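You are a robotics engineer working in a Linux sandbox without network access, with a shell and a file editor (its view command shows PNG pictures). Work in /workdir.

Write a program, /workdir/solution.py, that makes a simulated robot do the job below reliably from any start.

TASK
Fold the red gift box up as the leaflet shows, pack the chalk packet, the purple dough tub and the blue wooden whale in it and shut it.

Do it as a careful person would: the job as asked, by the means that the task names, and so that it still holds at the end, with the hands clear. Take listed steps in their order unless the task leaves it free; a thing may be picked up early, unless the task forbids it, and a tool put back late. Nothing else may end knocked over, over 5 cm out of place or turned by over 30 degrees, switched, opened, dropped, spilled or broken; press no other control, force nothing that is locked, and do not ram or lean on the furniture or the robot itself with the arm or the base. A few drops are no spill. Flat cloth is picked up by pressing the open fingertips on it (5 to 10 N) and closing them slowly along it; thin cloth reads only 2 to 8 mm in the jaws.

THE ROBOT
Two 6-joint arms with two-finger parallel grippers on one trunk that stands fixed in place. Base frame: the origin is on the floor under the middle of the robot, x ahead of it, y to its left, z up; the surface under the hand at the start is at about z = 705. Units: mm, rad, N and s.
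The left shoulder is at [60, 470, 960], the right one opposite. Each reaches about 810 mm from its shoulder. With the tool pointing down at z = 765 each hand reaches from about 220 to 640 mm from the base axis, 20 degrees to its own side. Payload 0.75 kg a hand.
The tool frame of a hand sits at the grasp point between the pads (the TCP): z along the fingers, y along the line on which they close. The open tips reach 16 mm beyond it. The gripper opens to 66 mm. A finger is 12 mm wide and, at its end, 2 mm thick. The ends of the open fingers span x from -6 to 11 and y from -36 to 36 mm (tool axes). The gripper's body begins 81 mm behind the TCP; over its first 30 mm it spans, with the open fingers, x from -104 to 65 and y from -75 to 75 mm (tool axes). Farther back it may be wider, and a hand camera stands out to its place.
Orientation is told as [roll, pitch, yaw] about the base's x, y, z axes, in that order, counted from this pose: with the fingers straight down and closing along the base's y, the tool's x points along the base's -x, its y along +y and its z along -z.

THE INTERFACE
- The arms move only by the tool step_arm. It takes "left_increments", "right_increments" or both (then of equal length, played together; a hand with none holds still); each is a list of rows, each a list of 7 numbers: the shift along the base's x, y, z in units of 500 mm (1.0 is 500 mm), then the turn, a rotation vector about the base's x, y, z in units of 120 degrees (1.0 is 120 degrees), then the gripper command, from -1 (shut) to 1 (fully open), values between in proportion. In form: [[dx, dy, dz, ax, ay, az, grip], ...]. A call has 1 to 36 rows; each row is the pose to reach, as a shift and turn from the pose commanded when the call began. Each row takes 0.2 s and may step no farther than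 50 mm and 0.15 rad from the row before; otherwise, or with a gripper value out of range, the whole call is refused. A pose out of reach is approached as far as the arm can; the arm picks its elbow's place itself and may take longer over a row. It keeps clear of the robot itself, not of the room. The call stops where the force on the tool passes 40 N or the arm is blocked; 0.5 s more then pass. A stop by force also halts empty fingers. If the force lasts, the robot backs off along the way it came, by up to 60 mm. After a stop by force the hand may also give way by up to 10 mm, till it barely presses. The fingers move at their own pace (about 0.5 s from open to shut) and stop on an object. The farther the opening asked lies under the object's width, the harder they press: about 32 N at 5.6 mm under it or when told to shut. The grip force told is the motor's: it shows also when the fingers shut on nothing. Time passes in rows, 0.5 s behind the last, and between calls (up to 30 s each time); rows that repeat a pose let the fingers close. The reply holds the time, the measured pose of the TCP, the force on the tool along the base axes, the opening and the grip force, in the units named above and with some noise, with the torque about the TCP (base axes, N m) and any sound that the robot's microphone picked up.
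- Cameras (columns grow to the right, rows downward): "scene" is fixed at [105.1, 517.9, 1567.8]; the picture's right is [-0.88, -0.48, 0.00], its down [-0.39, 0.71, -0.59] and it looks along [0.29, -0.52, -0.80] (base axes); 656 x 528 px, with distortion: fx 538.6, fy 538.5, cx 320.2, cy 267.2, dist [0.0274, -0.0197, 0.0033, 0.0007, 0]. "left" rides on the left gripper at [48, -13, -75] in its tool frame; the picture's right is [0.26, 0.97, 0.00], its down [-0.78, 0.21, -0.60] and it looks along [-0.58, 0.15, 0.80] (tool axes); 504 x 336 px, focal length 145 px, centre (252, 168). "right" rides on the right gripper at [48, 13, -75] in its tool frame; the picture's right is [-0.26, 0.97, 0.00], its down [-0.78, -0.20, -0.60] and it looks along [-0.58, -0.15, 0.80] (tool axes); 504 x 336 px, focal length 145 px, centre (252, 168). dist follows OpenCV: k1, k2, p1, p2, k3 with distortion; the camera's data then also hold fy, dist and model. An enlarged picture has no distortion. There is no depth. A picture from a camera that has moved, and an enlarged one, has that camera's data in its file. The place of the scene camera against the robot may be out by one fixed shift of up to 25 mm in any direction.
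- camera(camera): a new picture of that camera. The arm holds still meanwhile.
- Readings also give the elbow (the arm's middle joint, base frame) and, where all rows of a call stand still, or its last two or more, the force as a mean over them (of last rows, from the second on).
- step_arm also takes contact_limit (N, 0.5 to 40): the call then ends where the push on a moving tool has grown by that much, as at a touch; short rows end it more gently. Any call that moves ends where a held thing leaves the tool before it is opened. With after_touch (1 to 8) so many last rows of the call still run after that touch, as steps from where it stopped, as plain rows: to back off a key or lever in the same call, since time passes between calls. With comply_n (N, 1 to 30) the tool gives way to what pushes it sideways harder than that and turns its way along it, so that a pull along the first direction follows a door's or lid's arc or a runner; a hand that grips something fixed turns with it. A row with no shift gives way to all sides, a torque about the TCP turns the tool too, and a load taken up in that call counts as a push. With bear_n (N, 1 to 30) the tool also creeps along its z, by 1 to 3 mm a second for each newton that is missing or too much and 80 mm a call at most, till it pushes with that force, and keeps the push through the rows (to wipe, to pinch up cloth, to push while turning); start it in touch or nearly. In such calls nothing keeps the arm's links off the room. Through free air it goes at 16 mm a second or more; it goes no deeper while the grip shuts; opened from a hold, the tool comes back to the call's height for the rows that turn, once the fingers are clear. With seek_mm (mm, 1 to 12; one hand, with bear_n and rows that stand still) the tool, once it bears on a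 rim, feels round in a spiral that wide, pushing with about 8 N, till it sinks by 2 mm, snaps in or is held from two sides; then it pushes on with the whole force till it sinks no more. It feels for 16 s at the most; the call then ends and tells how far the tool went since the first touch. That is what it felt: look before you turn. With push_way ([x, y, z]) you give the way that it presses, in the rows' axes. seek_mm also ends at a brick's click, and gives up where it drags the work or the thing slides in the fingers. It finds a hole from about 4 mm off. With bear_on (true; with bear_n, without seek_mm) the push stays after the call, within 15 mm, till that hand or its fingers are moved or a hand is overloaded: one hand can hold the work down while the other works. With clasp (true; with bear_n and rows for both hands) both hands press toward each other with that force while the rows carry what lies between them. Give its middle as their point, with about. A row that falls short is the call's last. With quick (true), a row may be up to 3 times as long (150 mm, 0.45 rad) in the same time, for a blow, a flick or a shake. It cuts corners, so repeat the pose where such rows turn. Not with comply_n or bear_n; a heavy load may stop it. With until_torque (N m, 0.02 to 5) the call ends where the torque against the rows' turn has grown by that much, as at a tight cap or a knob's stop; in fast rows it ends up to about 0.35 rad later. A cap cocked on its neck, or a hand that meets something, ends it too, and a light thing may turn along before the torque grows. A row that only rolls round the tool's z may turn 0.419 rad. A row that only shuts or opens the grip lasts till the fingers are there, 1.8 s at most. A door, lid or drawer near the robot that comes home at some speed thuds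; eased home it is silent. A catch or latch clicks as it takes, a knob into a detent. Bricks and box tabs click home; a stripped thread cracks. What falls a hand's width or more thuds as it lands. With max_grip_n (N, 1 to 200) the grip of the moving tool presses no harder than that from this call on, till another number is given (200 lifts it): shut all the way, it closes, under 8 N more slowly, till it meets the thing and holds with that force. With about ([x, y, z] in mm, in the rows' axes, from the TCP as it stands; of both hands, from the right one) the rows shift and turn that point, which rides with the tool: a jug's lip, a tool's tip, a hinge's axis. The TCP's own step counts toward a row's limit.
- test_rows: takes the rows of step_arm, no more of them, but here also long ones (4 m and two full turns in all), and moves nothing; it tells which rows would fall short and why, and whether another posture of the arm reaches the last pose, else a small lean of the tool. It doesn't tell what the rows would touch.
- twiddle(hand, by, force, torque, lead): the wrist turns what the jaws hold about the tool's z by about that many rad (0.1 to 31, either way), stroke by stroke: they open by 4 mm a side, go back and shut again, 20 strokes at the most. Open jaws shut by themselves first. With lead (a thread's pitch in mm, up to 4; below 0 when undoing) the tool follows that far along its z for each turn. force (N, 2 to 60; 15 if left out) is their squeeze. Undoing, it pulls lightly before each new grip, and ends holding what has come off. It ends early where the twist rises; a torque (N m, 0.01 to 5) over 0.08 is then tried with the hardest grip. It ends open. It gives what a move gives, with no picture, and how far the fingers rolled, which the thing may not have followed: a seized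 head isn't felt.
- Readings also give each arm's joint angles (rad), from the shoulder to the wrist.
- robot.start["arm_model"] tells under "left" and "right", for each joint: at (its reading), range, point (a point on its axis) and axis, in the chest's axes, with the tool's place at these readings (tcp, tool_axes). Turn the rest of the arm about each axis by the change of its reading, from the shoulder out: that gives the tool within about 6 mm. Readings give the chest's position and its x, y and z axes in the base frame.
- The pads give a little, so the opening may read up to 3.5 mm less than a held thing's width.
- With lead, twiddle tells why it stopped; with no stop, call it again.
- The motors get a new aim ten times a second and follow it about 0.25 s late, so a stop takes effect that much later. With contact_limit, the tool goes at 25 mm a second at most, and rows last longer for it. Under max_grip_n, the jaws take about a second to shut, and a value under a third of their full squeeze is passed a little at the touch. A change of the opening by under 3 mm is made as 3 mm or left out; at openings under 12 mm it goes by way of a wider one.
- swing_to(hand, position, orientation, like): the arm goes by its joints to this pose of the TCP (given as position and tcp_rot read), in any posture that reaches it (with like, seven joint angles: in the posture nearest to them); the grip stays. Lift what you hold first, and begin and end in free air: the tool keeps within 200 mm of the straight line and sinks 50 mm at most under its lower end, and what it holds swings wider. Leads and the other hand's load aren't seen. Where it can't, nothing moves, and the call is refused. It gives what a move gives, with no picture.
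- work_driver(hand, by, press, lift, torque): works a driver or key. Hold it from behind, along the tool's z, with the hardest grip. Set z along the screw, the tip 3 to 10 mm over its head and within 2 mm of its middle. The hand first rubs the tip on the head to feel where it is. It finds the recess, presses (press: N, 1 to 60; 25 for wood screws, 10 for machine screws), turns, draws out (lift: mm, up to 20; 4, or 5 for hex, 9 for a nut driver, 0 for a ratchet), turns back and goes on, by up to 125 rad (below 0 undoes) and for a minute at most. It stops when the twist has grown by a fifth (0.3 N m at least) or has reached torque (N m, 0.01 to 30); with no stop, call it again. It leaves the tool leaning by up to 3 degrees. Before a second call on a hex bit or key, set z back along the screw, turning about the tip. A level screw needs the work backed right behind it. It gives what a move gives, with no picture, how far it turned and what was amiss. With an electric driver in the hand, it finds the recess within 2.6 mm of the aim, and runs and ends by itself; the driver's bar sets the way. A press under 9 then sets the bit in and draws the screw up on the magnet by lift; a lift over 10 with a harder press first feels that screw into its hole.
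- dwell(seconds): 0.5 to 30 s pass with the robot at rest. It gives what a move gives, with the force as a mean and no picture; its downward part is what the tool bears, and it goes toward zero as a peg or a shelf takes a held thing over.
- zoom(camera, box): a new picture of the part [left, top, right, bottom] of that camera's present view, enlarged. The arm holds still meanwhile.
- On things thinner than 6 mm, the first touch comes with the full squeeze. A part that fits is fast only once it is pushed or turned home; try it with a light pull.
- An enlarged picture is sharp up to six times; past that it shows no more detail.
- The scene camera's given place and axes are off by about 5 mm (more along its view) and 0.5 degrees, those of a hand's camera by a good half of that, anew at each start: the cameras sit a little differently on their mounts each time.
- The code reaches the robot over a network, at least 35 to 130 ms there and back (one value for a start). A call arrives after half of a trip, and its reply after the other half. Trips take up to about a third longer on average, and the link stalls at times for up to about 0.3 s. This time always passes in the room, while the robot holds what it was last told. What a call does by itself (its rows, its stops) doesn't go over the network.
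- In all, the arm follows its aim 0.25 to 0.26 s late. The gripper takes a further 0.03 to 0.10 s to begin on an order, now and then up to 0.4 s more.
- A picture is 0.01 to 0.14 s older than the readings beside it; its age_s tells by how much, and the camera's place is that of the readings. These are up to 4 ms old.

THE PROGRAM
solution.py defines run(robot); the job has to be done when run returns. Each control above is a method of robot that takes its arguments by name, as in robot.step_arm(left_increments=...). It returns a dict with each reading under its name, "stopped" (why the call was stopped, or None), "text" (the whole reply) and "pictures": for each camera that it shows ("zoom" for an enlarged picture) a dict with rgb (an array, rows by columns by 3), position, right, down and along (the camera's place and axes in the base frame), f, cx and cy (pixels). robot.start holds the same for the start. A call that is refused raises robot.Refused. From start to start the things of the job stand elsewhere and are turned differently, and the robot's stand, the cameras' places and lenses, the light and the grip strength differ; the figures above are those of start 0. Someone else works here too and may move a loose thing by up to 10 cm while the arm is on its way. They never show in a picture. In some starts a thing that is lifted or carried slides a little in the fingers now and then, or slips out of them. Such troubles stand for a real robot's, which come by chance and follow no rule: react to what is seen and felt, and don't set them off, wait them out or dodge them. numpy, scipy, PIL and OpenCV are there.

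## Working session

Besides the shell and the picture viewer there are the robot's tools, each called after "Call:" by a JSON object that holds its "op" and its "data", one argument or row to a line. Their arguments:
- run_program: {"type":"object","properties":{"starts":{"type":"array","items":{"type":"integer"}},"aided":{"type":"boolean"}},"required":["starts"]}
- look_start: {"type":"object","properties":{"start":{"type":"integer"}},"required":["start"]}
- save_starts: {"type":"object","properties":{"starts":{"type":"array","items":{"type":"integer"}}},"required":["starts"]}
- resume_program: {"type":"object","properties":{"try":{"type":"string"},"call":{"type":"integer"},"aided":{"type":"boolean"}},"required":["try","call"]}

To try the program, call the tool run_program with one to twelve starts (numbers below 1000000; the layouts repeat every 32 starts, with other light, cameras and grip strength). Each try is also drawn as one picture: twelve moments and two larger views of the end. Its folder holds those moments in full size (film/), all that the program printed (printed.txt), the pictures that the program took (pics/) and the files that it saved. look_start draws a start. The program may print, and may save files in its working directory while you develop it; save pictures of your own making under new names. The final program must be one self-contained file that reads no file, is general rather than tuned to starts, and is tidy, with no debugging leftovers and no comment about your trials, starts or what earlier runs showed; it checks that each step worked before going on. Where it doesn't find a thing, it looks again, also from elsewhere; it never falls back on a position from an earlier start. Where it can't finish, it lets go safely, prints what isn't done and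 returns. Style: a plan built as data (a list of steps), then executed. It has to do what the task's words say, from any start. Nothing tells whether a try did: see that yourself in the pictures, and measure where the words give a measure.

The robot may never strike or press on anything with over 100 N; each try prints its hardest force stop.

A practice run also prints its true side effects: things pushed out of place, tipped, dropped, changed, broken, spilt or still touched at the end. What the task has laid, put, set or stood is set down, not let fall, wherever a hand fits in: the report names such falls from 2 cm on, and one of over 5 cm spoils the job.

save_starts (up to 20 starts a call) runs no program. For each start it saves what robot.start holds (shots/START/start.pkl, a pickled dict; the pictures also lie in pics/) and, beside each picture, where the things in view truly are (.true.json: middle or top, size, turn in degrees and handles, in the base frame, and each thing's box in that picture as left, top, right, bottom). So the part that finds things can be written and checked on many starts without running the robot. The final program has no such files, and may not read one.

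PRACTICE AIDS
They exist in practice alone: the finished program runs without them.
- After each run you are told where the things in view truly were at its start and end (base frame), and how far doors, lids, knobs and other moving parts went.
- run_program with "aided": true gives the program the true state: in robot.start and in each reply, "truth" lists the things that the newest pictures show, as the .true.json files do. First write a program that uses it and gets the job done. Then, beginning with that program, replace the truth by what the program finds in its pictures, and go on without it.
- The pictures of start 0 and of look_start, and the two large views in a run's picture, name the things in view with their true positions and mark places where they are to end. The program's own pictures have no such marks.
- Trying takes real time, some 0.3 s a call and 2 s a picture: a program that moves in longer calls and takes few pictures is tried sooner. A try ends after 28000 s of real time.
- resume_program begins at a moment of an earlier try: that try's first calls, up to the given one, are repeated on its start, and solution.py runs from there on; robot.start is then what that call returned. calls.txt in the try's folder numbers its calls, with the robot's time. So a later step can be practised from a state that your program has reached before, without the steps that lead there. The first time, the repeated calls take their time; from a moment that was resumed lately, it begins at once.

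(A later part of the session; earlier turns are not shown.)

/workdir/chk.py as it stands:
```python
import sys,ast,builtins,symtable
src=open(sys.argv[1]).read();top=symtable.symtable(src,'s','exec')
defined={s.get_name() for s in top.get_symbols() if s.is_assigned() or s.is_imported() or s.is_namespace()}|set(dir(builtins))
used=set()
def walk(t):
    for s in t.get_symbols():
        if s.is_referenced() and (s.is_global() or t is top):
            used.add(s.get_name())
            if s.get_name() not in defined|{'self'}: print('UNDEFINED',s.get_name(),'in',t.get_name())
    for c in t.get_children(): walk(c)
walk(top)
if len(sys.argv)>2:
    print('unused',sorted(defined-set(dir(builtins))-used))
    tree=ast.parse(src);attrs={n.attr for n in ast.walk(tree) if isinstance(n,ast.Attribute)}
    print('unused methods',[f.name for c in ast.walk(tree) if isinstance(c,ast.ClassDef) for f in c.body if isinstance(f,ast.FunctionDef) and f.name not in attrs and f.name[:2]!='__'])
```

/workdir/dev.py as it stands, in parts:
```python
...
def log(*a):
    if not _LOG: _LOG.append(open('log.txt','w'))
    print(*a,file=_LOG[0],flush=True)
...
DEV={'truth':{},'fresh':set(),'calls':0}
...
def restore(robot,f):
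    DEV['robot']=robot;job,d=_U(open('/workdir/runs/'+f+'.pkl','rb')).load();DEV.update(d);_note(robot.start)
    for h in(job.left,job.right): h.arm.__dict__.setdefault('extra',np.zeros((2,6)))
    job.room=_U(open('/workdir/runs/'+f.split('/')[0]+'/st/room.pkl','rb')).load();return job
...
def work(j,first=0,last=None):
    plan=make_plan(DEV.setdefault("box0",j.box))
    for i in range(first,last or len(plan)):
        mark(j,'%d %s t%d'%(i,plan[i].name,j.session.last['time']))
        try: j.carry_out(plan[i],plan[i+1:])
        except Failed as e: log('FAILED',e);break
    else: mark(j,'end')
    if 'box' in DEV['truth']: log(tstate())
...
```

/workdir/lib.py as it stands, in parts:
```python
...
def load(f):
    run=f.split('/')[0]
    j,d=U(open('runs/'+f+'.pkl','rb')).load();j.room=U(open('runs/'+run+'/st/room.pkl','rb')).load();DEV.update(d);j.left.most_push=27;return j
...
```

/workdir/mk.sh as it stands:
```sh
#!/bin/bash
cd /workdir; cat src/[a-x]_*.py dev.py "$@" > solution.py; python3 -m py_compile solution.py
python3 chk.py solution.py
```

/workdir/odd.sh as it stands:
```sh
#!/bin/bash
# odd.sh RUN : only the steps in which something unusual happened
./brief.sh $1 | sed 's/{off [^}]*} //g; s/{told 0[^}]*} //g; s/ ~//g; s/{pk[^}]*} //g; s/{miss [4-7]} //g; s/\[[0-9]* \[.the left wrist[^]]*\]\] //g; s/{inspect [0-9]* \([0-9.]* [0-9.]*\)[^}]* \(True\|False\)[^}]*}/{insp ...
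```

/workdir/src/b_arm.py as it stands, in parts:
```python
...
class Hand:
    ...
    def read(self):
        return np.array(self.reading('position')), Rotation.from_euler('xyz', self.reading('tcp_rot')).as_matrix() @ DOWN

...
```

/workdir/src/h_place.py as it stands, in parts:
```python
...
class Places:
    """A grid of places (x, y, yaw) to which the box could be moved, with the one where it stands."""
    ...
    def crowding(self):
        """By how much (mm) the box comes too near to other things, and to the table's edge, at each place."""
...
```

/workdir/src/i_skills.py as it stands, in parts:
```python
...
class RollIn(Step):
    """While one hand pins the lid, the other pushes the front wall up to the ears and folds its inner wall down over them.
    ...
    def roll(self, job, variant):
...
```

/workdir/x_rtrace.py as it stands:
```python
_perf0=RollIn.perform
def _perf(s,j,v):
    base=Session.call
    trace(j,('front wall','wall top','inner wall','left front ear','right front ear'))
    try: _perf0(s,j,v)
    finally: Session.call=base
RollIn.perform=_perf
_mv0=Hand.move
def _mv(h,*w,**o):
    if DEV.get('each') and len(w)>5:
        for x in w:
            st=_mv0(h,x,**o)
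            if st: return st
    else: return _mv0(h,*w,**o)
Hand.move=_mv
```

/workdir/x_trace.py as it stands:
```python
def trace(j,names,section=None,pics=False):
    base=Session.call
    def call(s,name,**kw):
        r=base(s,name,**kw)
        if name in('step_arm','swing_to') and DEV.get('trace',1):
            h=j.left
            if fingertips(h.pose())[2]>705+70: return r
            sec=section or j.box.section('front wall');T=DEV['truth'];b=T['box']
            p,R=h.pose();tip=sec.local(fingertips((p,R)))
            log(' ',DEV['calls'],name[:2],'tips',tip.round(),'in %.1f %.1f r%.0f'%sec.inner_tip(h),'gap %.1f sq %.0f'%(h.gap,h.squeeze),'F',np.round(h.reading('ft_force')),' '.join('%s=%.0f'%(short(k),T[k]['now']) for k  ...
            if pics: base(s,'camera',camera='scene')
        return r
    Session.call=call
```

```bash
cd /workdir; ./odd.sh 154 400; grep -H "  off" runs/154_*/log.txt | cut -c10-100
```

```text
#### 154_start131
1016 end {bw=88 fw=90 iw=86 lbe=92 lfe=90 llw=97 ls=90 l=94 lf=85 rfe=90 wt=93 @415,155,706 y13 t0}
#### 154_start134
7@352 wt: |e2.7 wt=27/? |e2.6 wt=50/? |e2.5 wt=62/? |e0.8 [428 row 17 40 N] wt=62/? |e0.8 wt=63/?,iw=38/30
11@549 rtfwo: >495,358,145 wt=53/64,iw=38/27 >476,359,146 wt=53/64,iw=38/27 |e0.4 [603 row 19 40 N] {told 2 0.79 iw=37 lbe=69 lfe=85 ls=87 rbe=77 rfe=88 rs=91 wt=73 @489,355,706 y147 t0} fw=53/?,wt=65/73,iw=68/37 >422,366,162 iw=68/37 |e0.3 [653 row 23 40 N] {told 2 0.84 iw=37 lbe=69 lfe=85 ls=87 rbe=77 rfe=87 rs=90 wt=73 @436,362,706 y162 t0} fw=53/?,wt=65/73,iw=68/37 >490,372,507 wt=63/73,iw=68/
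1469 end {bw=88 fw=90 iw=86 lbe=90 lfe=90 llw=97 ls=90 l=95 lf=85 rfe=90 wt=94 @458,169,706 y-13 t0}
#### 154_start139
995 end {bw=88 fw=89 iw=88 lbe=90 lfe=90 llw=92 ls=90 l=94 lf=85 rfe=90 wt=91 @428,149,706 y26 t0}
#### 154_start140
20@946 ptbww: |e1.5 f right lean 18 roll -8 f- {MISHAP 962 the blue wooden whale is not where it was g66.0,65.7} . |e1.5 f right lean 18 roll 0 f . |e1.5 f left lean 0 roll 0 f .
1082 end {bw=88 fw=90 iw=87 lbe=90 lfe=90 llw=91 ls=90 l=95 lf=85 rfe=90 wt=92 @434,176,706 y-9 t0}
#### 154_start143
1113 end {bw=88 fw=89 iw=88 lbe=90 lfe=90 llw=93 ls=90 l=95 lf=85 rfe=90 wt=92 @442,151,706 y-10 t0}
#### 154_start144
7@334 wt: |e3.2 wt=24/? |e3.2 wt=51/? |e3.2 REJl0.43 wt=42/49 wt=46/? |e0.8 wt=58/?
1001 end {bw=88 fw=90 iw=87 lbe=90 lfe=90 llw=90 ls=91 l=95 lf=85 rfe=90 wt=92 @411,173,706 y-22 t0}
start131/log.txt:  off 231 0 0.59 [0.08, 0.16]  z706 t0
start131/log.txt:  off 366 0 0.78 []  z707 t0
start131/log.txt:  off 583 0 0.80 []  z707 t0
start134/log.txt:  off 412 0 0.64 [0.05, 0.1]  z707 t0
start139/log.txt:  off 264 0 0.74 [0.06, 0.13]  z707 t0
start139/log.txt:  off 391 0 0.67 [0.02, 0.03]  z707 t0
start140/log.txt:  off 282 0 0.64 [0.1, 0.21]  z707 t0
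start143/log.txt:  off 258 0 0.69 [0.05, 0.16]  z706 t0
start143/log.txt:  off 416 0 0.78 []  z707 t0
start144/log.txt:  off 381 0 0.63 [0.04, 0.04]  z707 t0
start144/log.txt:  off 596 0 0.00 [] HANGS z707 t0
start144/log.txt:  off 600 1 0.99 []  z707 t0
```

View /workdir/runs/154_start139/film.png

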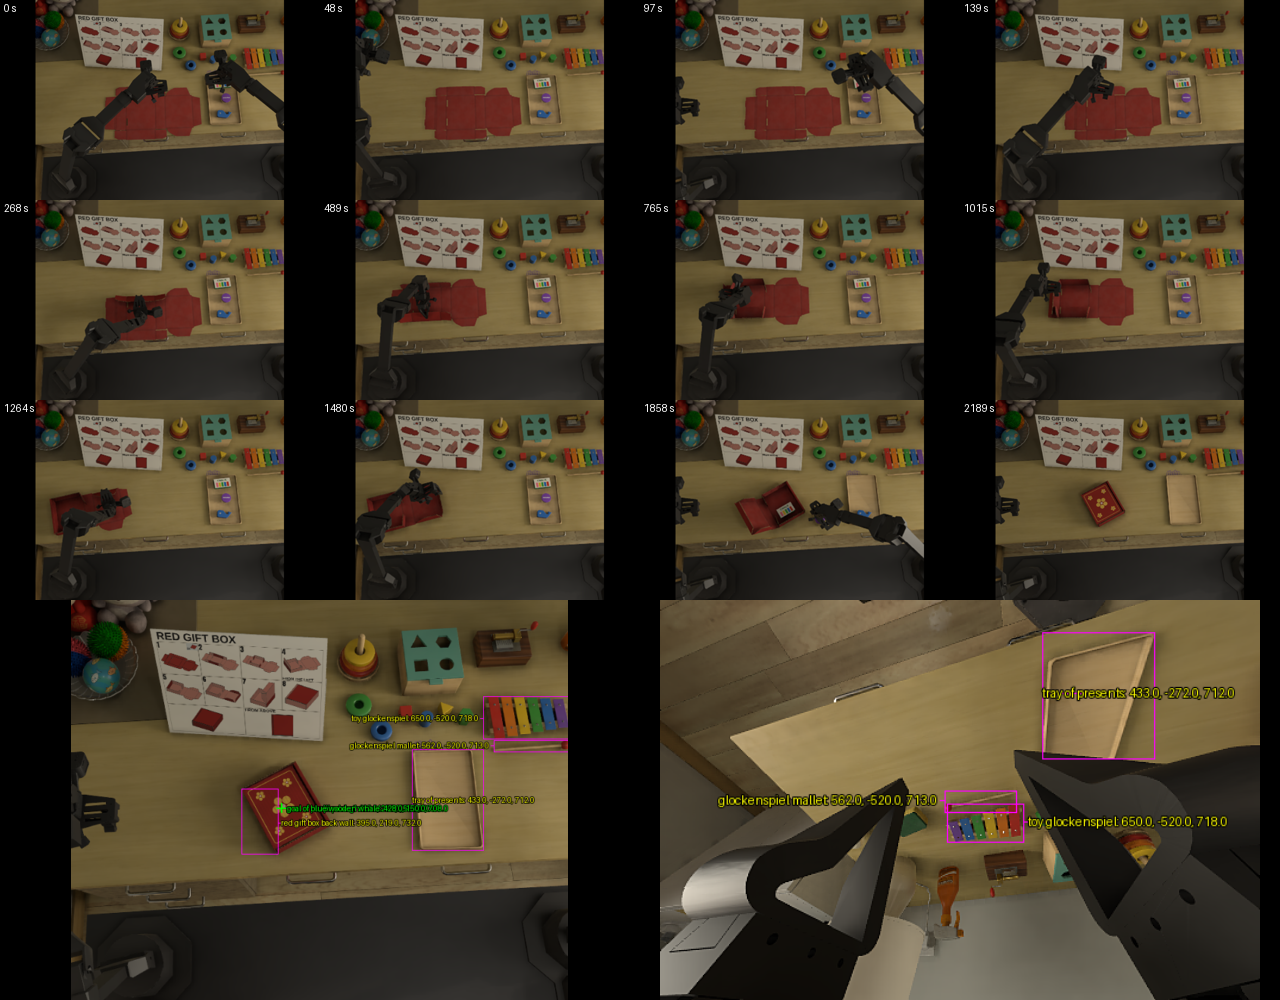

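```bash
cd /workdir; awk '/mark.* 7 fold/,/mark.* 12 /' runs/154_start134/log.txt | cut -c1-150 | grep -v "^  pk"
```

```text
== mark 352 7 fold the wall top t768
 try 1 ease 2.7
  l 355 0.98  485,355/-170 [-12  10  -1] 
  S 373 0.96  491,352/-170 [-7 12  1] wt=27/? 
 try 1 ease 2.6
  l 376 0.97  485,350/-170 [-12  10   0] 
  S 394 0.96  495,342/-170 [-6 12  1] wt=50/? 
 try 1 ease 2.5
  l 397 0.73  490,334/-171 [-11   5  -2] wt=51/56 
  call 407 step_arm row 3 the held thing left the tool; C=M 
  off 412 0 0.64 [0.05, 0.1]  z707 t0
  S 416 0.96  497,334/-171 [-5 13  1] wt=62/? 
 try 1 ease 0.8
  l 419 0.99  492,331/-171 [-11   9  -1] 
  call 428 step_arm row 17 passed its limit at 40 N  
  S 437 0.96  500,329/-171 [-5 13  1] wt=62/? 
 try 1 ease 0.8
  l 440 0.99  494,326/-171 [-11  10  -1] 
  S 455 0.97  495,329/-171 [-6 12  1] wt=63/? iw=38/30 
== mark 455 8 fold the front wall t1004
 try 1 ease 1.3 1.0 55.0
  l 458 0.78  491,325/-171 [-10   8  -1] wt=60/67 iw=38/30 
  S 475 0.98  490,324/-170 [-12  11  -1] fw=24/24 wt=63/73 iw=38/27 lfe=67/73 
 try 1 ease 1.3 25.0 85.0
  l 479 0.98  491,321/-170 [-11   8  -1] wt=62/73 iw=38/27 lfe=67/73 
  S 493 0.99  491,318/-170 [-12  11  -1] fw=46/46 wt=53/64 iw=38/27 lfe=67/79 
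== mark 493 9 fold the left side t1108
 try 1 ease 1.0 77.0 97.0
  l 497 0.98  495,319/-170 [-8 11  0] wt=53/64 iw=38/27 lfe=67/79 
  S 514 0.98  500,318/-170 [-8 11  0] wt=53/64 iw=38/27 ls=83/87 lfe=67/84 lbe=72/69 
 try 1 ease 0.9 83.0 97.0
  l 518 0.97  499,318/-171 [-8 11  0] wt=53/64 iw=38/27 lfe=66/84 
  S 531 0.99  494,317/-169 [-8 11  0] wt=53/64 iw=38/27 ls=84/87 lfe=66/84 lbe=71/69 
== mark 531 10 fold the right side t1164
 try 1 ease 2.3 84.0 97.0
  l 535 0.82  496,309/-169 [-6  3 -2] wt=55/64 iw=38/27 ls=81/87 lfe=66/84 
  S 549 0.98  495,317/-169 [-8 11 -1] wt=53/64 iw=38/27 rs=92/92 rfe=74/88 rbe=78/77 lfe=66/84 
== mark 549 11 roll the front wall over the ears and click it home t1193
 move [ 495.  318. -170.] [495. 358. 145.] 4
  l 552 0.81  495,314/-169 [-7  8 -1] wt=54/64 iw=38/27 rfe=80/88 lfe=66/84 
  S 565 0.97  496,359/146 [-7 10 -1] wt=53/64 iw=38/27 rfe=70/88 lfe=62/84 
 move [496. 359. 146.] [476. 359. 146.] 2
  l 568 0.89  493,356/146 [-10   8  -1] wt=53/64 iw=38/27 rfe=69/88 lfe=62/84 
  S 579 0.98  477,356/146 [-7 10 -1] wt=53/64 iw=38/27 rfe=68/88 lfe=60/84 
 try (1, 255, 50) ease 0.4
  l 590 0.99  474,357/146 [-10  11  -1] wt=54/64 iw=38/27 rfe=68/88 lfe=60/84 
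  call 603 step_arm row 19 passed its limit at 40 N  
 told 2 0.79 iw=37 lbe=69 lfe=85 ls=87 rbe=77 rfe=88 rs=91 wt=73 @489,355,706 y147 t0
  S 614 0.91  482,365/146 [-7 11  2] fw=53/? wt=65/73 iw=68/37 rs=88/91 rfe=85/88 ls=89/87 lfe=86/85 
 move [482. 366. 147.] [422. 366. 162.] 4
  l 617 0.93  480,362/146 [-9  8  0] wt=67/73 iw=68/37 rfe=95/88 lfe=86/85 
  S 629 0.94  426,366/162 [-6 10  2] iw=68/37 rfe=101/85 lfe=94/85 
 try (1, 255, 50) ease 0.3
  miss 5
  l 641 0.80  422,365/161 [-10  10   1] wt=67/73 iw=68/37 rfe=104/85 lfe=100/85 
  call 653 step_arm row 23 passed its limit at 40 N  
 told 2 0.84 iw=37 lbe=69 lfe=85 ls=87 rbe=77 rfe=87 rs=90 wt=73 @436,362,706 y162 t0
  S 663 0.93  429,372/161 [-6 10  2] fw=53/? wt=65/73 iw=68/37 rs=90/90 rfe=86/87 ls=88/87 lfe=85/85 
 move [430. 372. 162.] [490. 372. 507.] 4
  l 666 0.92  427,369/161 [-9  7  0] wt=67/73 iw=68/37 rfe=95/87 lfe=85/85 
  S 679 0.93  490,371/147 [-7 12  1] wt=63/73 iw=68/37 rfe=104/87 lfe=90/85 
 move [491. 372. 147.] [411. 372. 162.] 5
  l 682 0.97  488,369/147 [-9  9  0] wt=64/73 iw=68/37 rfe=105/87 lfe=90/85 
  S 693 0.95  414,369/162 [-6 10  2] wt=66/73 iw=68/37 rfe=108/86 lfe=97/85 
 try (1, 255, 50) ease 0.5
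  miss 6
  l 702 0.83  410,370/162 [-10  11   1] wt=65/73 iw=68/37 rfe=111/86 lfe=101/85 
  call 713 step_arm row 29 passed its limit at 40 N  
 told 2 0.80 iw=40 lbe=68 lfe=85 ls=87 rbe=77 rfe=87 rs=90 wt=73 @420,366,706 y162 t0
  S 723 0.93  414,375/162 [-6 10  2] fw=54/? wt=65/73 iw=68/40 rs=90/90 rfe=84/87 ls=89/87 lfe=84/85 
 move [414. 376. 163.] [474. 376. 508.] 4
  l 726 0.90  411,373/162 [-8  8  0] wt=67/73 iw=68/40 rfe=85/87 lfe=84/85 
  S 738 0.93  473,378/148 [-7 11  2] wt=63/73 iw=68/40 rfe=86/87 lfe=86/85 
 move [474. 378. 148.] [414. 378. 163.] 4
  l 741 0.91  471,375/148 [-9  8  0] wt=64/73 iw=68/40 rfe=91/87 lfe=86/85 
  S 754 0.93  415,376/163 [-7 10  2] wt=65/73 iw=68/40 rfe=96/87 lfe=88/85 
 try (1, 255, 50) ease 0.4
  miss 5
  l 763 0.80  411,377/162 [-11  10   1] wt=65/73 iw=68/40 rfe=101/87 lfe=89/85 
  call 775 step_arm row 21 passed its limit at 40 N  
 told 2 0.85 iw=43 lbe=68 lfe=85 ls=88 rbe=77 rfe=87 rs=90 wt=72 @426,373,706 y162 t0
  S 785 0.93  419,383/162 [-7 11  2] fw=54/? wt=64/72 iw=68/43 rs=90/90 rfe=83/87 ls=89/88 lfe=84/85 
 move [419. 384. 163.] [419. 364. 163.] 2
  l 788 0.89  417,381/162 [-9  8  0] iw=68/43 rfe=84/87 lfe=84/85 
  S 799 0.92  418,366/162 [-6 10  2] iw=68/43 rfe=85/87 lfe=86/85 
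 try (1, 255, 50) ease 0.4
  miss 7
  l 807 0.81  414,366/162 [-10  11   1] wt=66/71 iw=68/43 rfe=85/87 lfe=85/85 
 told 0 0.99 fw=89 iw=96 lbe=68 ls=90 rbe=77 rfe=90 rs=90 wt=75 @425,356,706 y163 t0
  S 832 0.99  418,365/163 [-6 10  1] fw=90/89 wt=80/75 rs=91/90 rfe=90/90 ls=91/90 lfe=90/? 
 move [418. 366. 163.] [438. 406. 163.] 3
  l 835 0.99  415,363/163 [-9  7  0] wt=80/75 rfe=90/90 lfe=90/90 
  S 848 0.99  436,405/163 [-8 11  1] wt=76/76 rfe=90/90 lfe=90/? 
 move [436. 405. 163.] [416. 365. 163.] 3
  l 851 0.99  434,402/163 [-10   8  -1] wt=76/76 rfe=90/90 lfe=90/90 
  S 865 0.99  418,365/163 [-6 10  1] wt=73/76 rfe=90/90 lfe=90/? 
 move [419. 366. 164.] [419. 386. 164.] 2
  l 868 0.99  416,363/163 [-9  7  0] wt=73/76 rfe=90/90 lfe=90/90 
  S 881 0.99  421,383/164 [-6 10  1] wt=70/77 rfe=90/90 lfe=90/? 
 move [422. 384. 164.] [542. 324. 494.] 7
  l 884 0.99  419,381/164 [-9  7  0] wt=70/77 rfe=91/90 lfe=90/90 
  S 900 0.98  540,323/134 [-6 12  1] wt=68/79 iw=95/90 rfe=90/90 lfe=90/? 
 try (1, 255, 50) ease 0.5
  l 903 0.99  539,324/134 [-7 12  0] wt=63/79 iw=95/90 rfe=90/90 lfe=90/90 
  call 911 step_arm None ['heard: click, click']
  S 916 0.99  540,324/135 [-7 12  1] 
 try (1, 255, 50) ease 0.5
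  l 919 1.00  537,325/134 [-10  12   1] 
  S 930 0.99  542,325/134 [-6 12  1] wt=85/95 iw=95/84 
== mark 930 12 fold the left lid wing t1838
```

```bash
cd /workdir; cat > r.py <<'E'
def run(robot):
    j=restore(robot,'154_start134/st/549');DEV['each']=1;RollIn.tries=2; work(j,11,12)
E
./mk.sh x_trace.py x_rtrace.py r.py
```

```text
(no output)
```

Call:
{"op": "resume_program", "data": {
  "try": "154_start134",
  "call": 549,
  "aided": true
}}

```text
start 134: the program ran to its end; ended at 1394 s after 110 calls; force stops 3, the hardest at 40 N; side effects: none; picture: runs/155_start134/film.png
truly, at the start (base frame, mm): red gift box middle [481.0, 361.0, 706.0], turned -170.0 degrees; chalk packet middle [570.0, -90.0, 720.0], turned -94.0 degrees; red gift box inside top [481.0, 360.0, 708.0], turned -170.0 degrees; purple dough tub middle [483.0, -86.0, 725.0], turned -99.0 degrees; blue wooden whale middle [403.0, -59.0, 720.0], turned -107.0 degrees; red gift box back wall middle [499.0, 261.0, 706.0], turned to -0.0 degrees (shut 90.0, open 0.0); red gift box right back ear middle [383.0, 241.0, 706.0], turned to 0.0 degrees (shut 90.0, open 0.0); red gift box right side middle [366.0, 341.0, 706.0], turned to 0.0 degrees (shut 90.0, open 0.0); red gift box lid middle [515.0, 165.0, 706.0], turned to 0.0 degrees (shut 90.0, open 0.0); red gift box right lid wing middle [411.0, 144.0, 706.0], turned to 0.0 degrees (shut 90.0, open 0.0); red gift box front wall middle [464.0, 462.0, 706.0], turned to -0.0 degrees (shut 90.0, open 0.0); red gift box left back ear middle [614.0, 281.0, 706.0], turned to 0.0 degrees (shut 90.0, open 0.0); tray of presents middle [485.0, -77.0, 712.0], turned -99.0 degrees; red gift box right front ear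 middle [348.0, 442.0, 706.0], turned to -0.0 degrees (shut 90.0, open 0.0); red gift box left side middle [597.0, 381.0, 706.0], turned to 0.0 degrees (shut 90.0, open 0.0); red gift box wall top middle [459.0, 491.0, 706.0], turned to -0.0 degrees (shut 90.0, open 0.0)
truly, at the end (base frame, mm): red gift box middle [499.0, 353.0, 707.0], turned 146.0 degrees; chalk packet middle [569.0, -104.0, 720.0], turned -92.0 degrees; red gift box inside top [499.0, 351.0, 708.0], turned 146.0 degrees; purple dough tub middle [483.0, -102.0, 725.0], turned -98.0 degrees; blue wooden whale middle [403.0, -76.0, 720.0], turned -106.0 degrees; red gift box right back ear middle [402.0, 323.0, 732.0], turned to 77.0 degrees (shut 90.0, open 0.0); red gift box left back ear middle [507.0, 246.0, 733.0], turned to 68.6 degrees (shut 90.0, open 0.0); red gift box right side middle [424.0, 404.0, 732.0], turned to 90.7 degrees (shut 90.0, open 0.0); red gift box inner wall middle [545.0, 420.0, 758.0], turned to 45.8 degrees (shut 90.0, open 0.0); red gift box back wall middle [442.0, 268.0, 707.0], turned to -0.0 degrees (shut 90.0, open 0.0); red gift box left side middle [576.0, 301.0, 732.0], turned to 87.4 degrees (shut 90.0, open 0.0); red gift box lid middle [387.0, 188.0, 706.0], turned to 0.0 degrees (shut 90.0, open 0.0); red gift box wall top middle [560.0, 441.0, 749.0], turned to 69.4 degrees (shut 90.0, open 0.0); red gift box right front ear middle [490.0, 449.0, 732.0], turned to 87.9 degrees (shut 90.0, open 0.0); red gift box left front ear middle [595.0, 380.0, 733.0], turned to 85.2 degrees (shut 90.0, open 0.0); red gift box right lid wing middle [298.0, 245.0, 707.0], turned to 0.3 degrees (shut 90.0, open 0.0)
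truly, parts that move: red gift box back wall turns from 90 (shut) to 0 (open) degrees: -0 at the start, -0.6 to 0.2 on the way, -0 at the end; red gift box right back ear turns from 90 (shut) to 0 (open) degrees: 0 at the start, -57.5 to 145.1 on the way, 77 at the end; red gift box right side turns from 90 (shut) to 0 (open) degrees: 0 at the start, 0 to 155.8 on the way, 90.7 at the end; red gift box lid turns from 90 (shut) to 0 (open) degrees: 0 at the start, -0.2 to 0.2 on the way, 0 at the end; red gift box right lid wing turns from 90 (shut) to 0 (open) degrees: 0 at the start, 0 to 0.4 on the way, 0.3 at the end; red gift box front wall turns from 90 (shut) to 0 (open) degrees: -0 at the start, -0.3 to 89.1 on the way, 50.6 at the end; red gift box left back ear turns from 90 (shut) to 0 (open) degrees: 0 at the start, -26.2 to 130.2 on the way, 68.6 at the end; red gift box right front ear turns from 90 (shut) to 0 (open) degrees: -0 at the start, -57.2 to 141.2 on the way, 87.9 at the end
```

```bash
cd /workdir; cut -c1-150 runs/155_start134/log.txt; cat src/h_place.py
```

```text
== mark 549 11 roll the front wall over the ears and click it home t1193
 move [ 495.  318. -170.] [495. 358. 145.] 4
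  l 552 0.86  495,314/-169 [-7  8 -1] wt=54/64 iw=38/27 rfe=80/88 lfe=66/84 
  S 564 0.97  495,358/145 [-7 11 -1] wt=53/64 iw=38/27 rfe=69/88 lfe=62/84 
 try (1, 255, 50) ease 0.4
  miss 6
  l 572 0.99  492,358/145 [-10  11  -1] wt=54/64 iw=38/27 rfe=69/88 lfe=62/84 
  577 st tips [-22.  36.] in -54.9 34.4 r2 gap 66.1 sq 0 F [4. 1. 1.] fw=77 wt=64 iw=27 lfe=88 rfe=89 @503,348,707 t0 
  578 st tips [-27.  60.] in -54.7 78.4 r-34 gap 66.1 sq 0 F [-0.  1.  1.] fw=88 wt=64 iw=27 lfe=92 rfe=90 @502,348,709 t2 
  579 st tips [-18.  52.] in -35.3 63.9 r-34 gap 42.9 sq 1 F [-3.  2.  1.] fw=88 wt=64 iw=27 lfe=91 rfe=90 @502,348,709 t2 
  580 st tips [-16.  48.] in -32.8 54.8 r-22 gap 37.2 sq 1 F [ 4.  2. -1.] fw=86 wt=74 iw=34 lfe=89 rfe=90 @502,348,709 t2 
  581 st tips [-14.  43.] in -30.7 45.0 r-8 gap 33.4 sq 1 F [ 4.  2. -0.] fw=87 wt=81 iw=38 lfe=89 rfe=90 @502,348,707 t0 
  582 st tips [-13.  36.] in -28.3 35.1 r3 gap 30.8 sq 2 F [ 3.  0. -0.] fw=88 wt=90 iw=46 lfe=89 rfe=90 @502,348,707 t0 
  583 st tips [-11.  30.] in -25.0 27.6 r8 gap 28.1 sq 1 F [0. 0. 4.] fw=88 wt=96 iw=52 lfe=90 rfe=90 @502,348,706 t0 
  584 st tips [-9. 24.] in -20.5 22.5 r8 gap 23.6 sq 2 F [-4.  1.  7.] fw=89 wt=97 iw=62 lfe=90 rfe=90 @502,348,706 t0 
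  585 st tips [-9. 24.] in -20.5 22.3 r8 gap 23.6 sq 1 F [-2.  1.  6.] fw=89 wt=97 iw=62 lfe=90 rfe=90 @502,348,706 t0 
  586 st tips [-9. 24.] in -20.6 22.2 r8 gap 23.6 sq 3 F [-2.  1.  6.] fw=89 wt=97 iw=62 lfe=90 rfe=90 @502,348,706 t0 
  587 st tips [-8. 24.] in -18.6 23.3 r6 gap 20.5 sq 18 F [-5.  0.  5.] fw=89 wt=93 iw=68 lfe=90 rfe=90 @503,348,706 t0 
  588 st tips [-8. 25.] in -17.9 24.5 r3 gap 19.4 sq 19 F [-3. -0.  3.] fw=89 wt=92 iw=69 lfe=90 rfe=90 @503,348,706 t0 
  589 st tips [-4. 26.] in -13.9 26.2 r1 gap 19.0 sq 17 F [-3.  0.  1.] fw=89 wt=92 iw=69 lfe=90 rfe=90 @505,352,707 t0 
  590 st tips [-4. 25.] in -13.6 24.5 r0 gap 18.6 sq 19 F [-5.  0. 17.] fw=89 wt=91 iw=70 lfe=90 rfe=90 @504,352,706 t0 
  591 st tips [-4. 24.] in -13.0 23.9 r-0 gap 18.2 sq 17 F [-11.   2.  30.] fw=89 wt=90 iw=72 lfe=90 rfe=90 @505,352,706 t0 
  592 st tips [-3. 23.] in -12.5 23.0 r0 gap 18.2 sq 18 F [-14.   1.  36.] fw=89 wt=90 iw=73 lfe=90 rfe=90 @506,352,706 t0 
  call 593 step_arm row 19 passed its limit at 40 N  
  593 st tips [-3. 22.] in -12.8 22.1 r0 gap 18.6 sq 20 F [-2.  1.  6.] fw=89 wt=88 iw=75 lfe=90 rfe=90 @506,352,706 t0 STOP
  594 st tips [ 0. 30.] in -32.8 29.6 r1 gap 66.1 sq 0 F [ 0. -1. -2.] fw=86 wt=83 iw=46 lfe=89 rfe=90 @512,355,706 t0 
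 told 2 0.80 iw=40 lbe=69 lfe=85 ls=87 rbe=77 rfe=88 rs=91 wt=73 @511,351,706 y145 t0
  S 604 0.92  504,362/144 [-6 11  2] fw=52/? wt=65/73 iw=68/40 rs=92/91 rfe=84/88 ls=89/87 lfe=84/85 
 move [505. 362. 145.] [485. 362. 145.] 2
  l 607 0.90  502,359/145 [-9  8  0] wt=68/73 iw=68/40 rfe=89/88 lfe=84/85 
  S 620 0.93  489,362/145 [-7 11  2] wt=64/73 iw=68/40 rfe=96/88 lfe=87/85 
 try (1, 255, 50) ease 0.5
  miss 4
  l 630 0.91  485,362/145 [-11  11   0] wt=55/73 iw=68/40 rfe=96/88 lfe=87/85 
  632 st tips [-31.  34.] in -64.1 33.2 r1 gap 66.1 sq 0 F [ 4.  1. -1.] fw=88 wt=68 iw=38 lfe=91 rfe=90 @496,352,707 t0 
  633 st tips [-27.  60.] in -54.5 78.3 r-34 gap 66.1 sq 0 F [-2.  2.  0.] fw=88 wt=68 iw=38 lfe=91 rfe=90 @495,352,710 t3 
  634 st tips [-18.  53.] in -35.1 65.5 r-34 gap 42.6 sq 1 F [-2.  2.  1.] fw=88 wt=68 iw=38 lfe=89 rfe=90 @495,352,710 t3 
  635 st tips [-16.  46.] in -33.7 52.5 r-22 gap 37.2 sq 1 F [ 5.  2. -1.] fw=87 wt=70 iw=38 lfe=89 rfe=90 @495,352,709 t2 
  636 st tips [-15.  39.] in -31.8 41.7 r-8 gap 33.4 sq 1 F [ 4.  1. -1.] fw=87 wt=80 iw=44 lfe=89 rfe=90 @495,352,708 t1 
  637 st tips [-13.  35.] in -27.9 34.0 r3 gap 29.6 sq 2 F [2. 0. 0.] fw=89 wt=87 iw=50 lfe=90 rfe=90 @496,352,707 t0 
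  638 st tips [-11.  29.] in -24.2 26.7 r8 gap 27.4 sq 1 F [0. 1. 3.] fw=88 wt=93 iw=56 lfe=90 rfe=90 @496,352,706 t0 
  639 st tips [-9. 24.] in -20.8 22.0 r8 gap 23.6 sq 2 F [-2.  1.  5.] fw=89 wt=97 iw=62 lfe=90 rfe=90 @496,352,706 t0 
  640 st tips [-9. 23.] in -20.7 21.6 r8 gap 23.6 sq 1 F [-3.  1.  5.] fw=89 wt=97 iw=62 lfe=90 rfe=90 @496,352,706 t0 
  641 st tips [-9. 23.] in -20.6 21.6 r8 gap 23.6 sq 1 F [-3.  0.  4.] fw=89 wt=97 iw=62 lfe=90 rfe=90 @496,352,706 t0 
  642 st tips [-9. 24.] in -18.5 23.0 r6 gap 19.4 sq 18 F [-3.  0.  2.] fw=89 wt=89 iw=74 lfe=90 rfe=90 @495,352,707 t0 
  643 st tips [-7. 27.] in -16.1 26.2 r3 gap 17.9 sq 18 F [-2.  1.  1.] fw=89 wt=87 iw=76 lfe=90 rfe=90 @496,353,707 t1 
  644 st tips [-4. 28.] in -12.5 28.2 r1 gap 17.1 sq 18 F [-3.  1.  1.] fw=89 wt=87 iw=77 lfe=90 rfe=90 @498,356,708 t1 
  645 st tips [-4. 24.] in -12.7 24.4 r0 gap 16.7 sq 18 F [-4. -0. 11.] fw=89 wt=86 iw=78 lfe=90 rfe=90 @497,355,706 t0 
  646 st tips [-3. 24.] in -10.9 23.5 r0 gap 16.7 sq 18 F [-10.   0.  30.] fw=89 wt=85 iw=79 lfe=90 rfe=90 @499,355,706 t0 
  647 st tips [-2. 22.] in -10.5 22.2 r0 gap 16.7 sq 19 F [-12.   2.  34.] fw=89 wt=84 iw=81 lfe=90 rfe=90 @500,355,706 t0 
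  648 st tips [-2. 18.] in -11.2 17.7 r0 gap 17.5 sq 20 F [-13.   2.  36.] fw=89 wt=83 iw=83 lfe=90 rfe=90 @500,355,706 t0 
  call 649 step_arm row 2 passed its limit at 40 N  
  649 st tips [-1.  3.] in -23.1 2.9 r-0 gap 44.8 sq 0 F [-0.  1. 10.] fw=88 wt=82 iw=67 lfe=90 rfe=90 @503,359,706 t0 STOP
 told 2 0.80 iw=46 lbe=69 lfe=85 ls=87 rbe=77 rfe=88 rs=91 wt=69 @499,353,707 y146 t0
  S 659 0.93  492,363/145 [-6 11  2] fw=53/? wt=65/69 iw=68/46 rs=93/91 rfe=83/88 ls=89/87 lfe=84/85 
FAILED it has not worked in several tries
iw=46 lbe=69 lfe=85 ls=87 rbe=77 rfe=88 rs=91 wt=69 @499,353,707 y146 t0
# ---------------------------------------------------------------- where the box must stand for a step

def both_sides(points):
    return np.array([(x, side * y, z) for x, y, z in points for side in (1, -1)], float)


# Points on the outside of an open hand, in tool axes.
FINGERS = both_sides([(2, 36, 16), (15, 55, -30), (-15, 55, -30)])
BODY = both_sides([(0, 62, -55), (18, 76, -72), (-18, 76, -72), (0, 76, -98), (0, 30, -72), (64, 28, -71), (64, 28, -93),
                   (-75, 24, -95), (-115, 24, -95), (-115, 24, -135), (35, 35, -200), (-35, 35, -200)])


def on_hand(points, p, r):
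    return p[..., None, :] + points @ np.swapaxes(r, -1, -2)


def is_clear(room, pose):
    """Whether an open hand has room at a pose, as far as is known."""
    return room is None or room.clearance(on_hand(np.vstack([FINGERS, BODY]), *pose[:2])).min() > 15


def stacked(poses):
    return np.array([pose[0] for pose in poses]), np.array([pose[1] for pose in poses])


def ease_of(hand, room, p, r):
    """How easily a hand follows paths that run along the last axis: 0 is at the limit of its reach or room, 1 is at ease."""
    on_table = np.where(p[..., 2] < TABLE + 30, np.minimum(p[..., 0] - room.front, room.LEFT - p[..., 1]), np.inf).min(-1)
    clear = room.clearance(on_hand(np.vstack([FINGERS, BODY]), p, r)).min((-1, -2))
    return np.min([hand.arm.margins(p, r) / 0.2, clear / 25, on_table / 20], 0)


class Places:
    """A grid of places (x, y, yaw) to which the box could be moved, with the one where it stands."""

    STRIDE = np.array([20, 20, 15])
    EFFORT = np.array([1, 1, 3])    # of one stride each way

    def __init__(self, box, room, may_turn):
        self.box, self.room = box, room
        here = np.array([*box.origin[:2], box.yaw])
        low = np.minimum(np.ceil(((230, -60) - here[:2]) / self.STRIDE[:2]), 0).astype(int)
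        high = np.maximum(((600, 620) - here[:2]) // self.STRIDE[:2], 0).astype(int)
        grid = np.mgrid[low[0]:high[0] + 1, low[1]:high[1] + 1, :24 if may_turn else 1]
        self.shape = grid.shape[1:]
        self.all = here + grid.reshape(3, -1).T * self.STRIDE
        self.here = np.ravel_multi_index((*-low, 0), self.shape)
        self.turns = Rotation.from_euler('z', self.all[:, 2:] - box.yaw, degrees=True).as_matrix()

    def carried(self, points, which):
        """Where points that go with the box would be at these places."""
        origins = np.c_[self.all[which, :2], np.full(len(which), self.box.origin[2])]
        return (points - self.box.origin) @ np.swapaxes(self.turns[which], 1, 2) + origins[:, None]

    def seen_from(self, points, which):
        """Where fixed points would be against the box as it stands, were it at these places."""
        origins = np.c_[self.all[which, :2], np.full(len(which), self.box.origin[2])]
        return (points - origins[:, None]) @ self.turns[which] + self.box.origin

    def ease(self, tracks, which, moving=()):
        """How easily the hands follow their tracks, which go with the box, at these places."""
        eases = []
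        for hand, poses in tracks.items():
            p, r = stacked(poses[:-1:max(1, len(poses) // 5)] + poses[-1:])
            eases.append(np.minimum(ease_of(hand, self.room, self.carried(p, which), self.turns[which, None] @ r),
                                    self.box.distance(on_hand(BODY, p, r), moving).min() / 8))
        return np.min(eases, 0)

    def crowding(self):
        """By how much (mm) the box comes too near to other things, and to the table's edge, at each place."""
        which, frames = np.arange(len(self.all)), self.box.frames()
        outline = np.vstack(self.box.corners() + [SAMPLES[name][0][4::12] @ frames[name][0].T + frames[name][1] for name in PANELS])
        middles = self.carried(np.array([self.box.origin, self.box.at(0, 90)]), which)
        corners = self.carried(self.box.corners(['floor'])[0], which)
        return np.maximum(0, [32 - self.room.clearance(self.carried(outline, which)).min(1),
                              np.maximum(self.room.front + 85 - middles[..., 0].min(1),
                                         (self.room.front + 10 - corners[..., 0].min(1)) / 4)])

    def costs(self, toll):
        """The cost of the cheapest way to each place, given the toll for passing each."""
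        lengths = np.linalg.norm(np.moveaxis(np.mgrid[-1:2, -1:2, -1:2], 0, -1) * self.EFFORT, axis=-1)
        cost = np.full(self.shape, np.inf)
        cost.flat[self.here] = 0
        for _ in range(60):
            fenced = np.pad(cost, ((1, 1), (1, 1), (0, 0)), constant_values=np.inf)
            nearest = grey_erosion(fenced, structure=-lengths, mode='wrap')[1:-1, 1:-1]
            cost = np.minimum(cost, nearest + toll.reshape(self.shape))
        return cost.ravel()

    def route(self, cost, to):
        """The cheapest way from here to a place, as a list of places."""
        route = [to]
        while route[0] != self.here:
            apart = self.all - self.all[route[0]]
            apart = np.c_[apart[:, :2], wrap(apart[:, 2])] / self.STRIDE
            near = np.flatnonzero((np.abs(apart).max(1) < 1.5) & (cost < cost[route[0]]))
            route.insert(0, near[np.argmin(cost[near] + np.linalg.norm(apart[near] * self.EFFORT, axis=1))])
        return route


def find_route(box, room, handles, may_turn, wants):
    """A way for the box to a place that suits the first of the wants, and those after it too if possible.

    The handles are the ways to take hold of it; each want rates places."""
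    places = Places(box, room, may_turn)
    near, over = places.crowding()
    crowding = near / 8 + over / 3
    toll = np.where((near <= max(17, near[places.here])) & (over <= max(70, over[places.here])), crowding, np.inf)
    which = np.flatnonzero(np.isfinite(toll))
    held = np.max([places.ease(tracks, which) for tracks in handles], 0)
    toll[which] += np.where(held > min(0.3, held[which == places.here][0] - 0.1), 3 * np.maximum(0, 1 - held), np.inf)
    cost = places.costs(toll)
    which = np.flatnonzero(np.isfinite(cost))
    worth, lasting = -cost[which] / 60 - crowding[which] / 4, 1.0
    for index, want in enumerate(wants):
        ease = want(places, which).max(0)
        if index == 0:
            worth += 12 * np.minimum(ease, 0.6) + 3 * np.minimum(ease, 1.3)
        else:
            lasting = np.minimum(lasting, np.clip(ease - 0.4, 0, 0.8))
            worth += 0.5 * lasting
        keep = np.argsort(-worth)[:500]
        which, worth, lasting = which[keep], worth[keep], np.broadcast_to(lasting, ease.shape)[keep]
    return places.all[places.route(cost, which[0])]
```

```bash
cd /workdir; cat > t.py <<'E'
exec(open('lib.py').read())
import glob
out=[]
for r in sorted(glob.glob('runs/14[5-9]_*')+glob.glob('runs/15[04]_*')):
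    s=open(r+'/log.txt').read();m=re.search(r'== mark (\d+) 11 roll(.*?)(== mark|\Z)',s,re.S)
    if not m or not s.startswith(('  S','== mark','  f','  call')) : continue
    try: j=load(r[5:]+'/st/'+m[1])
    except Exception as e: continue
    T=DEV['truth'];body=m[2];pre=body.split('click')[0] if 0 else re.split(r'heard: click',body)[0]
    m6=re.search(r'6 fold the inner wall(.*?)== mark',s,re.S)
    est=re.findall(r'S \d+ .*?iw=(\d+)/',m6[1]) if m6 else ''
    out.append((round(T['inner wall']['now']),round(T['wall top']['now']),round(T['front wall']['now']),'tries',pre.count(' try '),'stops',len(re.findall(r'limit at',pre)),'told',''.join(re.findall(r'told (\d)',pre)),r[5:],est))
for o in sorted(out): print(*o)
E
python3 t.py
```

```text
26 60 47 tries 3 stops 1 told 20 150_start105 ['19', '28', '43']
27 50 44 tries 2 stops 0 told 2 149_start14 ['17', '36']
27 64 44 tries 6 stops 4 told 22220 154_start134 ['11', '27', '37']
28 55 45 tries 2 stops 1 told 2 149_start2 ['16', '25', '36']
30 54 49 tries 1 stops 0 told  150_start96 ['14', '30', '38']
31 54 47 tries 1 stops 1 told  146_start10 ['14', '31', '39']
32 56 45 tries 8 stops 6 told 2222221 145_start5 ['12', '31', '41']
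32 58 47 tries 2 stops 1 told 0 150_start97 ['18', '31', '38']
32 61 43 tries 1 stops 0 told  149_start23 ['21', '34', '42']
33 54 46 tries 1 stops 0 told  149_start31 ['19', '33', '43']
33 54 46 tries 1 stops 0 told  154_start144 ['15', '31', '41']
33 56 48 tries 2 stops 0 told 0 146_start8 ['20', '35']
33 61 36 tries 1 stops 0 told  154_start139 ['15', '26', '45']
35 53 48 tries 1 stops 0 told  154_start131 ['16', '29', '40']
35 55 44 tries 1 stops 0 told  150_start124 ['14', '27', '52']
36 53 45 tries 1 stops 0 told  154_start143 ['9', '24', '41']
36 54 46 tries 1 stops 0 told  150_start100 ['20', '33', '48']
37 55 37 tries 8 stops 8 told 32222222 145_start8 ['20', '34', '46']
37 56 38 tries 1 stops 0 told  149_start18 ['17', '31', '44']
38 55 43 tries 1 stops 0 told  154_start140 ['20', '33', '49']
39 52 44 tries 2 stops 1 told 0 145_start13 ['10', '27', '44']
39 53 45 tries 1 stops 0 told  145_start20 ['18', '32', '46']
39 65 10 tries 8 stops 0 told 22222222 149_start28 ['14', '28', '41']
41 51 39 tries 2 stops 1 told 2 146_start13 ['19', '28', '55']
52 42 44 tries 2 stops 1 told 2 145_start34 ['14', '28', '53']
```

```bash
cd /workdir; cat src/e_room.py | sed -n 1,105p; cat > t.py <<'E'
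exec(open('lib.py').read())
import glob
for r in sorted(glob.glob('runs/149_*')+glob.glob('runs/15[04]_*')):
    s=open(r+'/log.txt').read();o=[]
    for n,i in re.findall(r'== mark (\d+) (\d+) ',s):
        j=load(r[5:]+'/st/'+n);P=Places(j.box,j.room,False);P.all=P.all[[P.here]];P.turns=P.turns[[P.here]]
        o.append('%d'%(32-P.crowding()[0][0]))
        if i=='0': t0=np.array(DEV['truth']['tray of presents']['centre'])
    print(r[5:],*o,'tray',np.array(DEV['truth']['tray of presents']['centre'])-t0)
E
python3 t.py
```

```text
# ---------------------------------------------------------------- seeing the presents and the room

def colours(rgb):
    """Which pixels show what colour, judged against the table top so that the light and the camera don't matter."""
    level = 100 * np.log(cv2.GaussianBlur(rgb.astype('f4'), (0, 0), 0.7) + 3)
    tint = np.stack([level[..., 0] - level[..., 1], level[..., 2] - level[..., 1], level.max(-1)], -1)
    usual = np.array([12, -46, 480])
    table = np.median(np.vstack([tint[(np.abs(tint - usual) < (20, 25, 100)).all(-1)], usual]), 0)
    r, b, light = np.moveaxis(tint - table, -1, 0)
    return dict(lit=light > -75, wood=(np.abs(r) < 18) & (np.abs(b) < 24) & (light > -120), red=redness(rgb) > 0.2,
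                purple=(r > 12) & (b > 68), blue=(r < -35) & (b > 55), green=(r < -35) & (b < 40),
                white=(np.abs(r + 8) < 18) & (np.abs(b - 42) < 28) & ((b + light / 2 > 32) | (b > 20) & (light > -25)))


def prism(outline, low, high):
    return np.array([(x, y, z) for x, y in outline for z in (low, high)], float)


def block(x, y, low, high):
    return prism([(a, b) for a in x for b in y], low, high)


class Present:
    """A thing to be packed. It is gripped across its y, at a point on its x."""

    def __init__(self, name, solids, paint, symmetry, grip_at, width):
        self.name, self.solids, self.paint, self.symmetry = name, solids, paint, symmetry
        self.grip_at, self.width = grip_at, width

    def find(self, cam, centre, reach, allowed=None):
        """Its place and yaw, or None if it doesn't show within reach of centre."""
        masks = colours(cam['rgb'])
        score = np.select([masks[name] for name in (*self.paint, 'wood', 'red')], [*self.paint.values(), -0.7, -0.2], 0)
        place, yaw, apart = locate(cam, score, self.solids, centre, reach, np.arange(0, self.symmetry, 10), 3, 9, allowed)
        yaws = yaw + np.arange(-8, 9) * 1.5 if self.symmetry > 10 else [0]
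        place, yaw, cover = locate(cam, score, self.solids, place, 8, yaws, 0.7, rim=3)
        return (place, yaw) if min(apart, cover) > 0.25 else None

    def corners(self, place, yaw):
        return np.vstack(self.solids) @ turn(Z, yaw).T + place

    def distance(self, points, place, yaw):
        """About how far the points are from it."""
        own, corners = (points - place) @ turn(Z, yaw), np.vstack(self.solids)
        return np.linalg.norm(own - np.clip(own, corners.min(0) * (1, 1, 0), corners.max(0)), axis=-1)


CHALK = Present('chalk packet', [block((-42.5, 42.5), (-25, 25), 0, 20)], dict(white=1, green=1, blue=0.2), 180, 0, 50)
TUB = Present('purple dough tub', [prism([24.5 * toward(a)[:2] for a in range(0, 360, 15)], 25, 30)],
              dict(purple=1, white=0), 10, 0, 49)
WHALE = Present('blue wooden whale',
                [prism([(-35, -14), (-30, -19), (16, -18), (30, 2), (14, 0), (-4, 18), (-30, 18), (-35, 12)], 0, 20),
                 prism([(20, 2), (30, 2), (35, 12), (20, 16)], 0, 20)], dict(blue=1), 360, -17, 37)
TRAY = np.array([80.0, 135.0, 14.0])    # half its width and length, and its height
TRAY_FLOOR = 5.0


def find_tray(cam, near):
    """The tray's middle and yaw, from the light line of its rim."""
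    grey = np.log(cam['rgb'].sum(2) + 30.0)
    ridge = np.clip(grey - cv2.GaussianBlur(grey, (0, 0), cam['f'] / 80), -0.2, 0.2) * colours(cam['rgb'])['wood']
    (x, y, z), w = TRAY, 3
    rim = [block((s * x, s * (x - w)), (-y, y), z, z) for s in (1, -1)] + [block((-x, x), (s * y, s * (y - w)), z, z) for s in (1, -1)]
    return locate(cam, ridge, rim, np.r_[near[:2], TABLE], 110, np.arange(0, 180, 2), 2)[:2]


class Room:
    """How far each place is from what stands round the work, and where the table can be relied on."""

    CENTRE, SPAN, CELL = np.array([500, 200, TABLE]), 700, 7
    LEFT = 740      # the table can be relied on up to this y
    SLOPE = 2.2     # what stands on the table is taken to rise away from the robot as steeply as the leaflet

    def __init__(self, cams, blank, tray):
        cells = level_grid(self.CENTRE, self.SPAN, self.CELL)
        self.corner, self.tray = cells[0, 0], tray
        self.tray_corners = block((-TRAY[0], TRAY[0]), (-TRAY[1], TRAY[1]), 0, 0) @ turn(Z, tray[1]).T + tray[0]
        self.front = min(self.tray_corners[:, 0].min() - 10, blank.corners(['floor'])[0][:, 0].min())
        free, seen = blank.distance(cells) < 10, np.zeros(cells.shape[:2], bool)
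        for cam in cams:
            masks = colours(cam['rgb'])
            steep = np.linalg.norm((cells - cam['position'])[..., :2], axis=-1) < 1.5 * (cam['position'][2] - TABLE)
            free |= steep & (top_view(cam, masks['wood'], self.CENTRE, self.SPAN, self.CELL) > 0.9)
            seen |= steep & (top_view(cam, masks['lit'], self.CENTRE, self.SPAN, self.CELL) > 0.9)
        standing = seen & ~free & ~self.in_tray(cells, 15) & (cells[..., 0] > self.front + 60)
        height = 40.0 * binary_opening(standing, np.ones((3, 3)))
        for i in range(1, len(cells)):
            before = maximum_filter1d(height[i - 1], 3 if i % 3 == 0 else 1)
            height[i] = np.maximum(height[i], (before + self.SLOPE * self.CELL) * (before > 0))
        levels = np.arange(0, 330, self.CELL)
        free = levels >= np.maximum(np.minimum(height, 270), 36 * self.in_tray(cells))[..., None]
        free &= (levels >= 145) | (cells[..., :1] > np.where(levels < 35, 90, 185))     # the robot's own platform
        self.clear = distance_transform_edt(free, self.CELL) - distance_transform_edt(~free, self.CELL)

    def in_tray(self, points, margin=0.0):
        return (np.abs((points - self.tray[0]) @ turn(Z, self.tray[1]))[..., :2] < TRAY[:2] + margin).all(-1)

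    def is_open(self, points):
        """Whether nothing but the tray or the box stood at these places."""
        return self.clearance(points * (1, 1, 0) + (TABLE + 30 + 35 * self.in_tray(points, 30))[..., None] * Z) > 18

    def clearance(self, points):
        index = np.moveaxis((points - self.corner) / self.CELL, -1, 0)
        return map_coordinates(self.clear, index, order=1, mode='nearest') - self.CELL / 2

149_start14 25 30 0 32 20 30 32 25 16 -27 -26 23 19 32 32 32 25 29 32 32 32 32 tray [0. 0. 0.]
149_start18 10 15 11 30 25 30 32 32 30 24 22 32 32 32 32 32 30 32 30 32 32 32 tray [0. 0. 0.]
149_start2 32 32 32 32 32 32 32 32 32 32 32 32 32 30 25 15 11 7 32 32 32 32 tray [ 0. -1.  0.]
149_start23 30 30 32 32 32 32 32 32 32 32 32 32 29 32 32 32 32 32 32 32 32 32 tray [ 1. -1.  0.]
149_start28 21 27 5 27 31 -9 -5 25 16 20 20 32 tray [0. 0. 0.]
149_start31 23 32 32 32 32 32 32 32 32 32 32 32 32 32 27 21 19 26 32 32 32 32 tray [0. 0. 0.]
150_start100 32 32 32 32 32 32 32 32 32 32 32 32 21 32 32 32 32 31 32 32 32 32 tray [0. 0. 0.]
150_start103 30 30 18 7 0 -4 19 19 15 tray [0. 0. 0.]
150_start105 32 32 27 32 32 32 32 32 32 32 32 32 32 32 32 32 32 32 32 32 32 32 tray [0. 0. 0.]
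150_start124 16 30 -1 32 32 32 32 32 32 22 10 27 21 32 32 32 32 32 28 32 32 32 tray [0. 0. 0.]
150_start96 29 32 32 28 13 11 32 24 5 32 32 32 32 32 32 32 31 32 32 32 32 32 tray [0. 0. 0.]
150_start97 32 32 27 25 12 8 21 24 18 -12 -12 -13 32 32 32 32 32 32 32 32 32 32 tray [ 0. -1.  0.]
154_start131 32 32 32 32 32 32 32 32 32 30 30 30 30 32 32 25 21 21 32 32 32 32 tray [0. 0. 0.]
154_start134 32 32 32 29 22 22 30 24 -6 -13 -14 -15 28 32 32 30 32 29 32 32 32 32 tray [  1. -18.   0.]
154_start139 32 32 32 32 32 32 32 32 32 32 32 32 32 32 32 32 32 32 32 32 32 32 tray [0. 0. 0.]
154_start140 32 32 31 32 25 28 32 31 32 29 29 30 32 27 26 16 13 5 32 32 32 32 tray [0. 0. 0.]
154_start143 21 32 32 32 32 32 32 32 32 32 32 32 32 32 32 32 32 32 32 32 32 32 tray [0. 0. 0.]
154_start144 32 32 32 32 32 32 32 32 27 -2 -2 -1 21 32 32 32 32 32 32 32 32 32 tray [0. 0. 0.]
```

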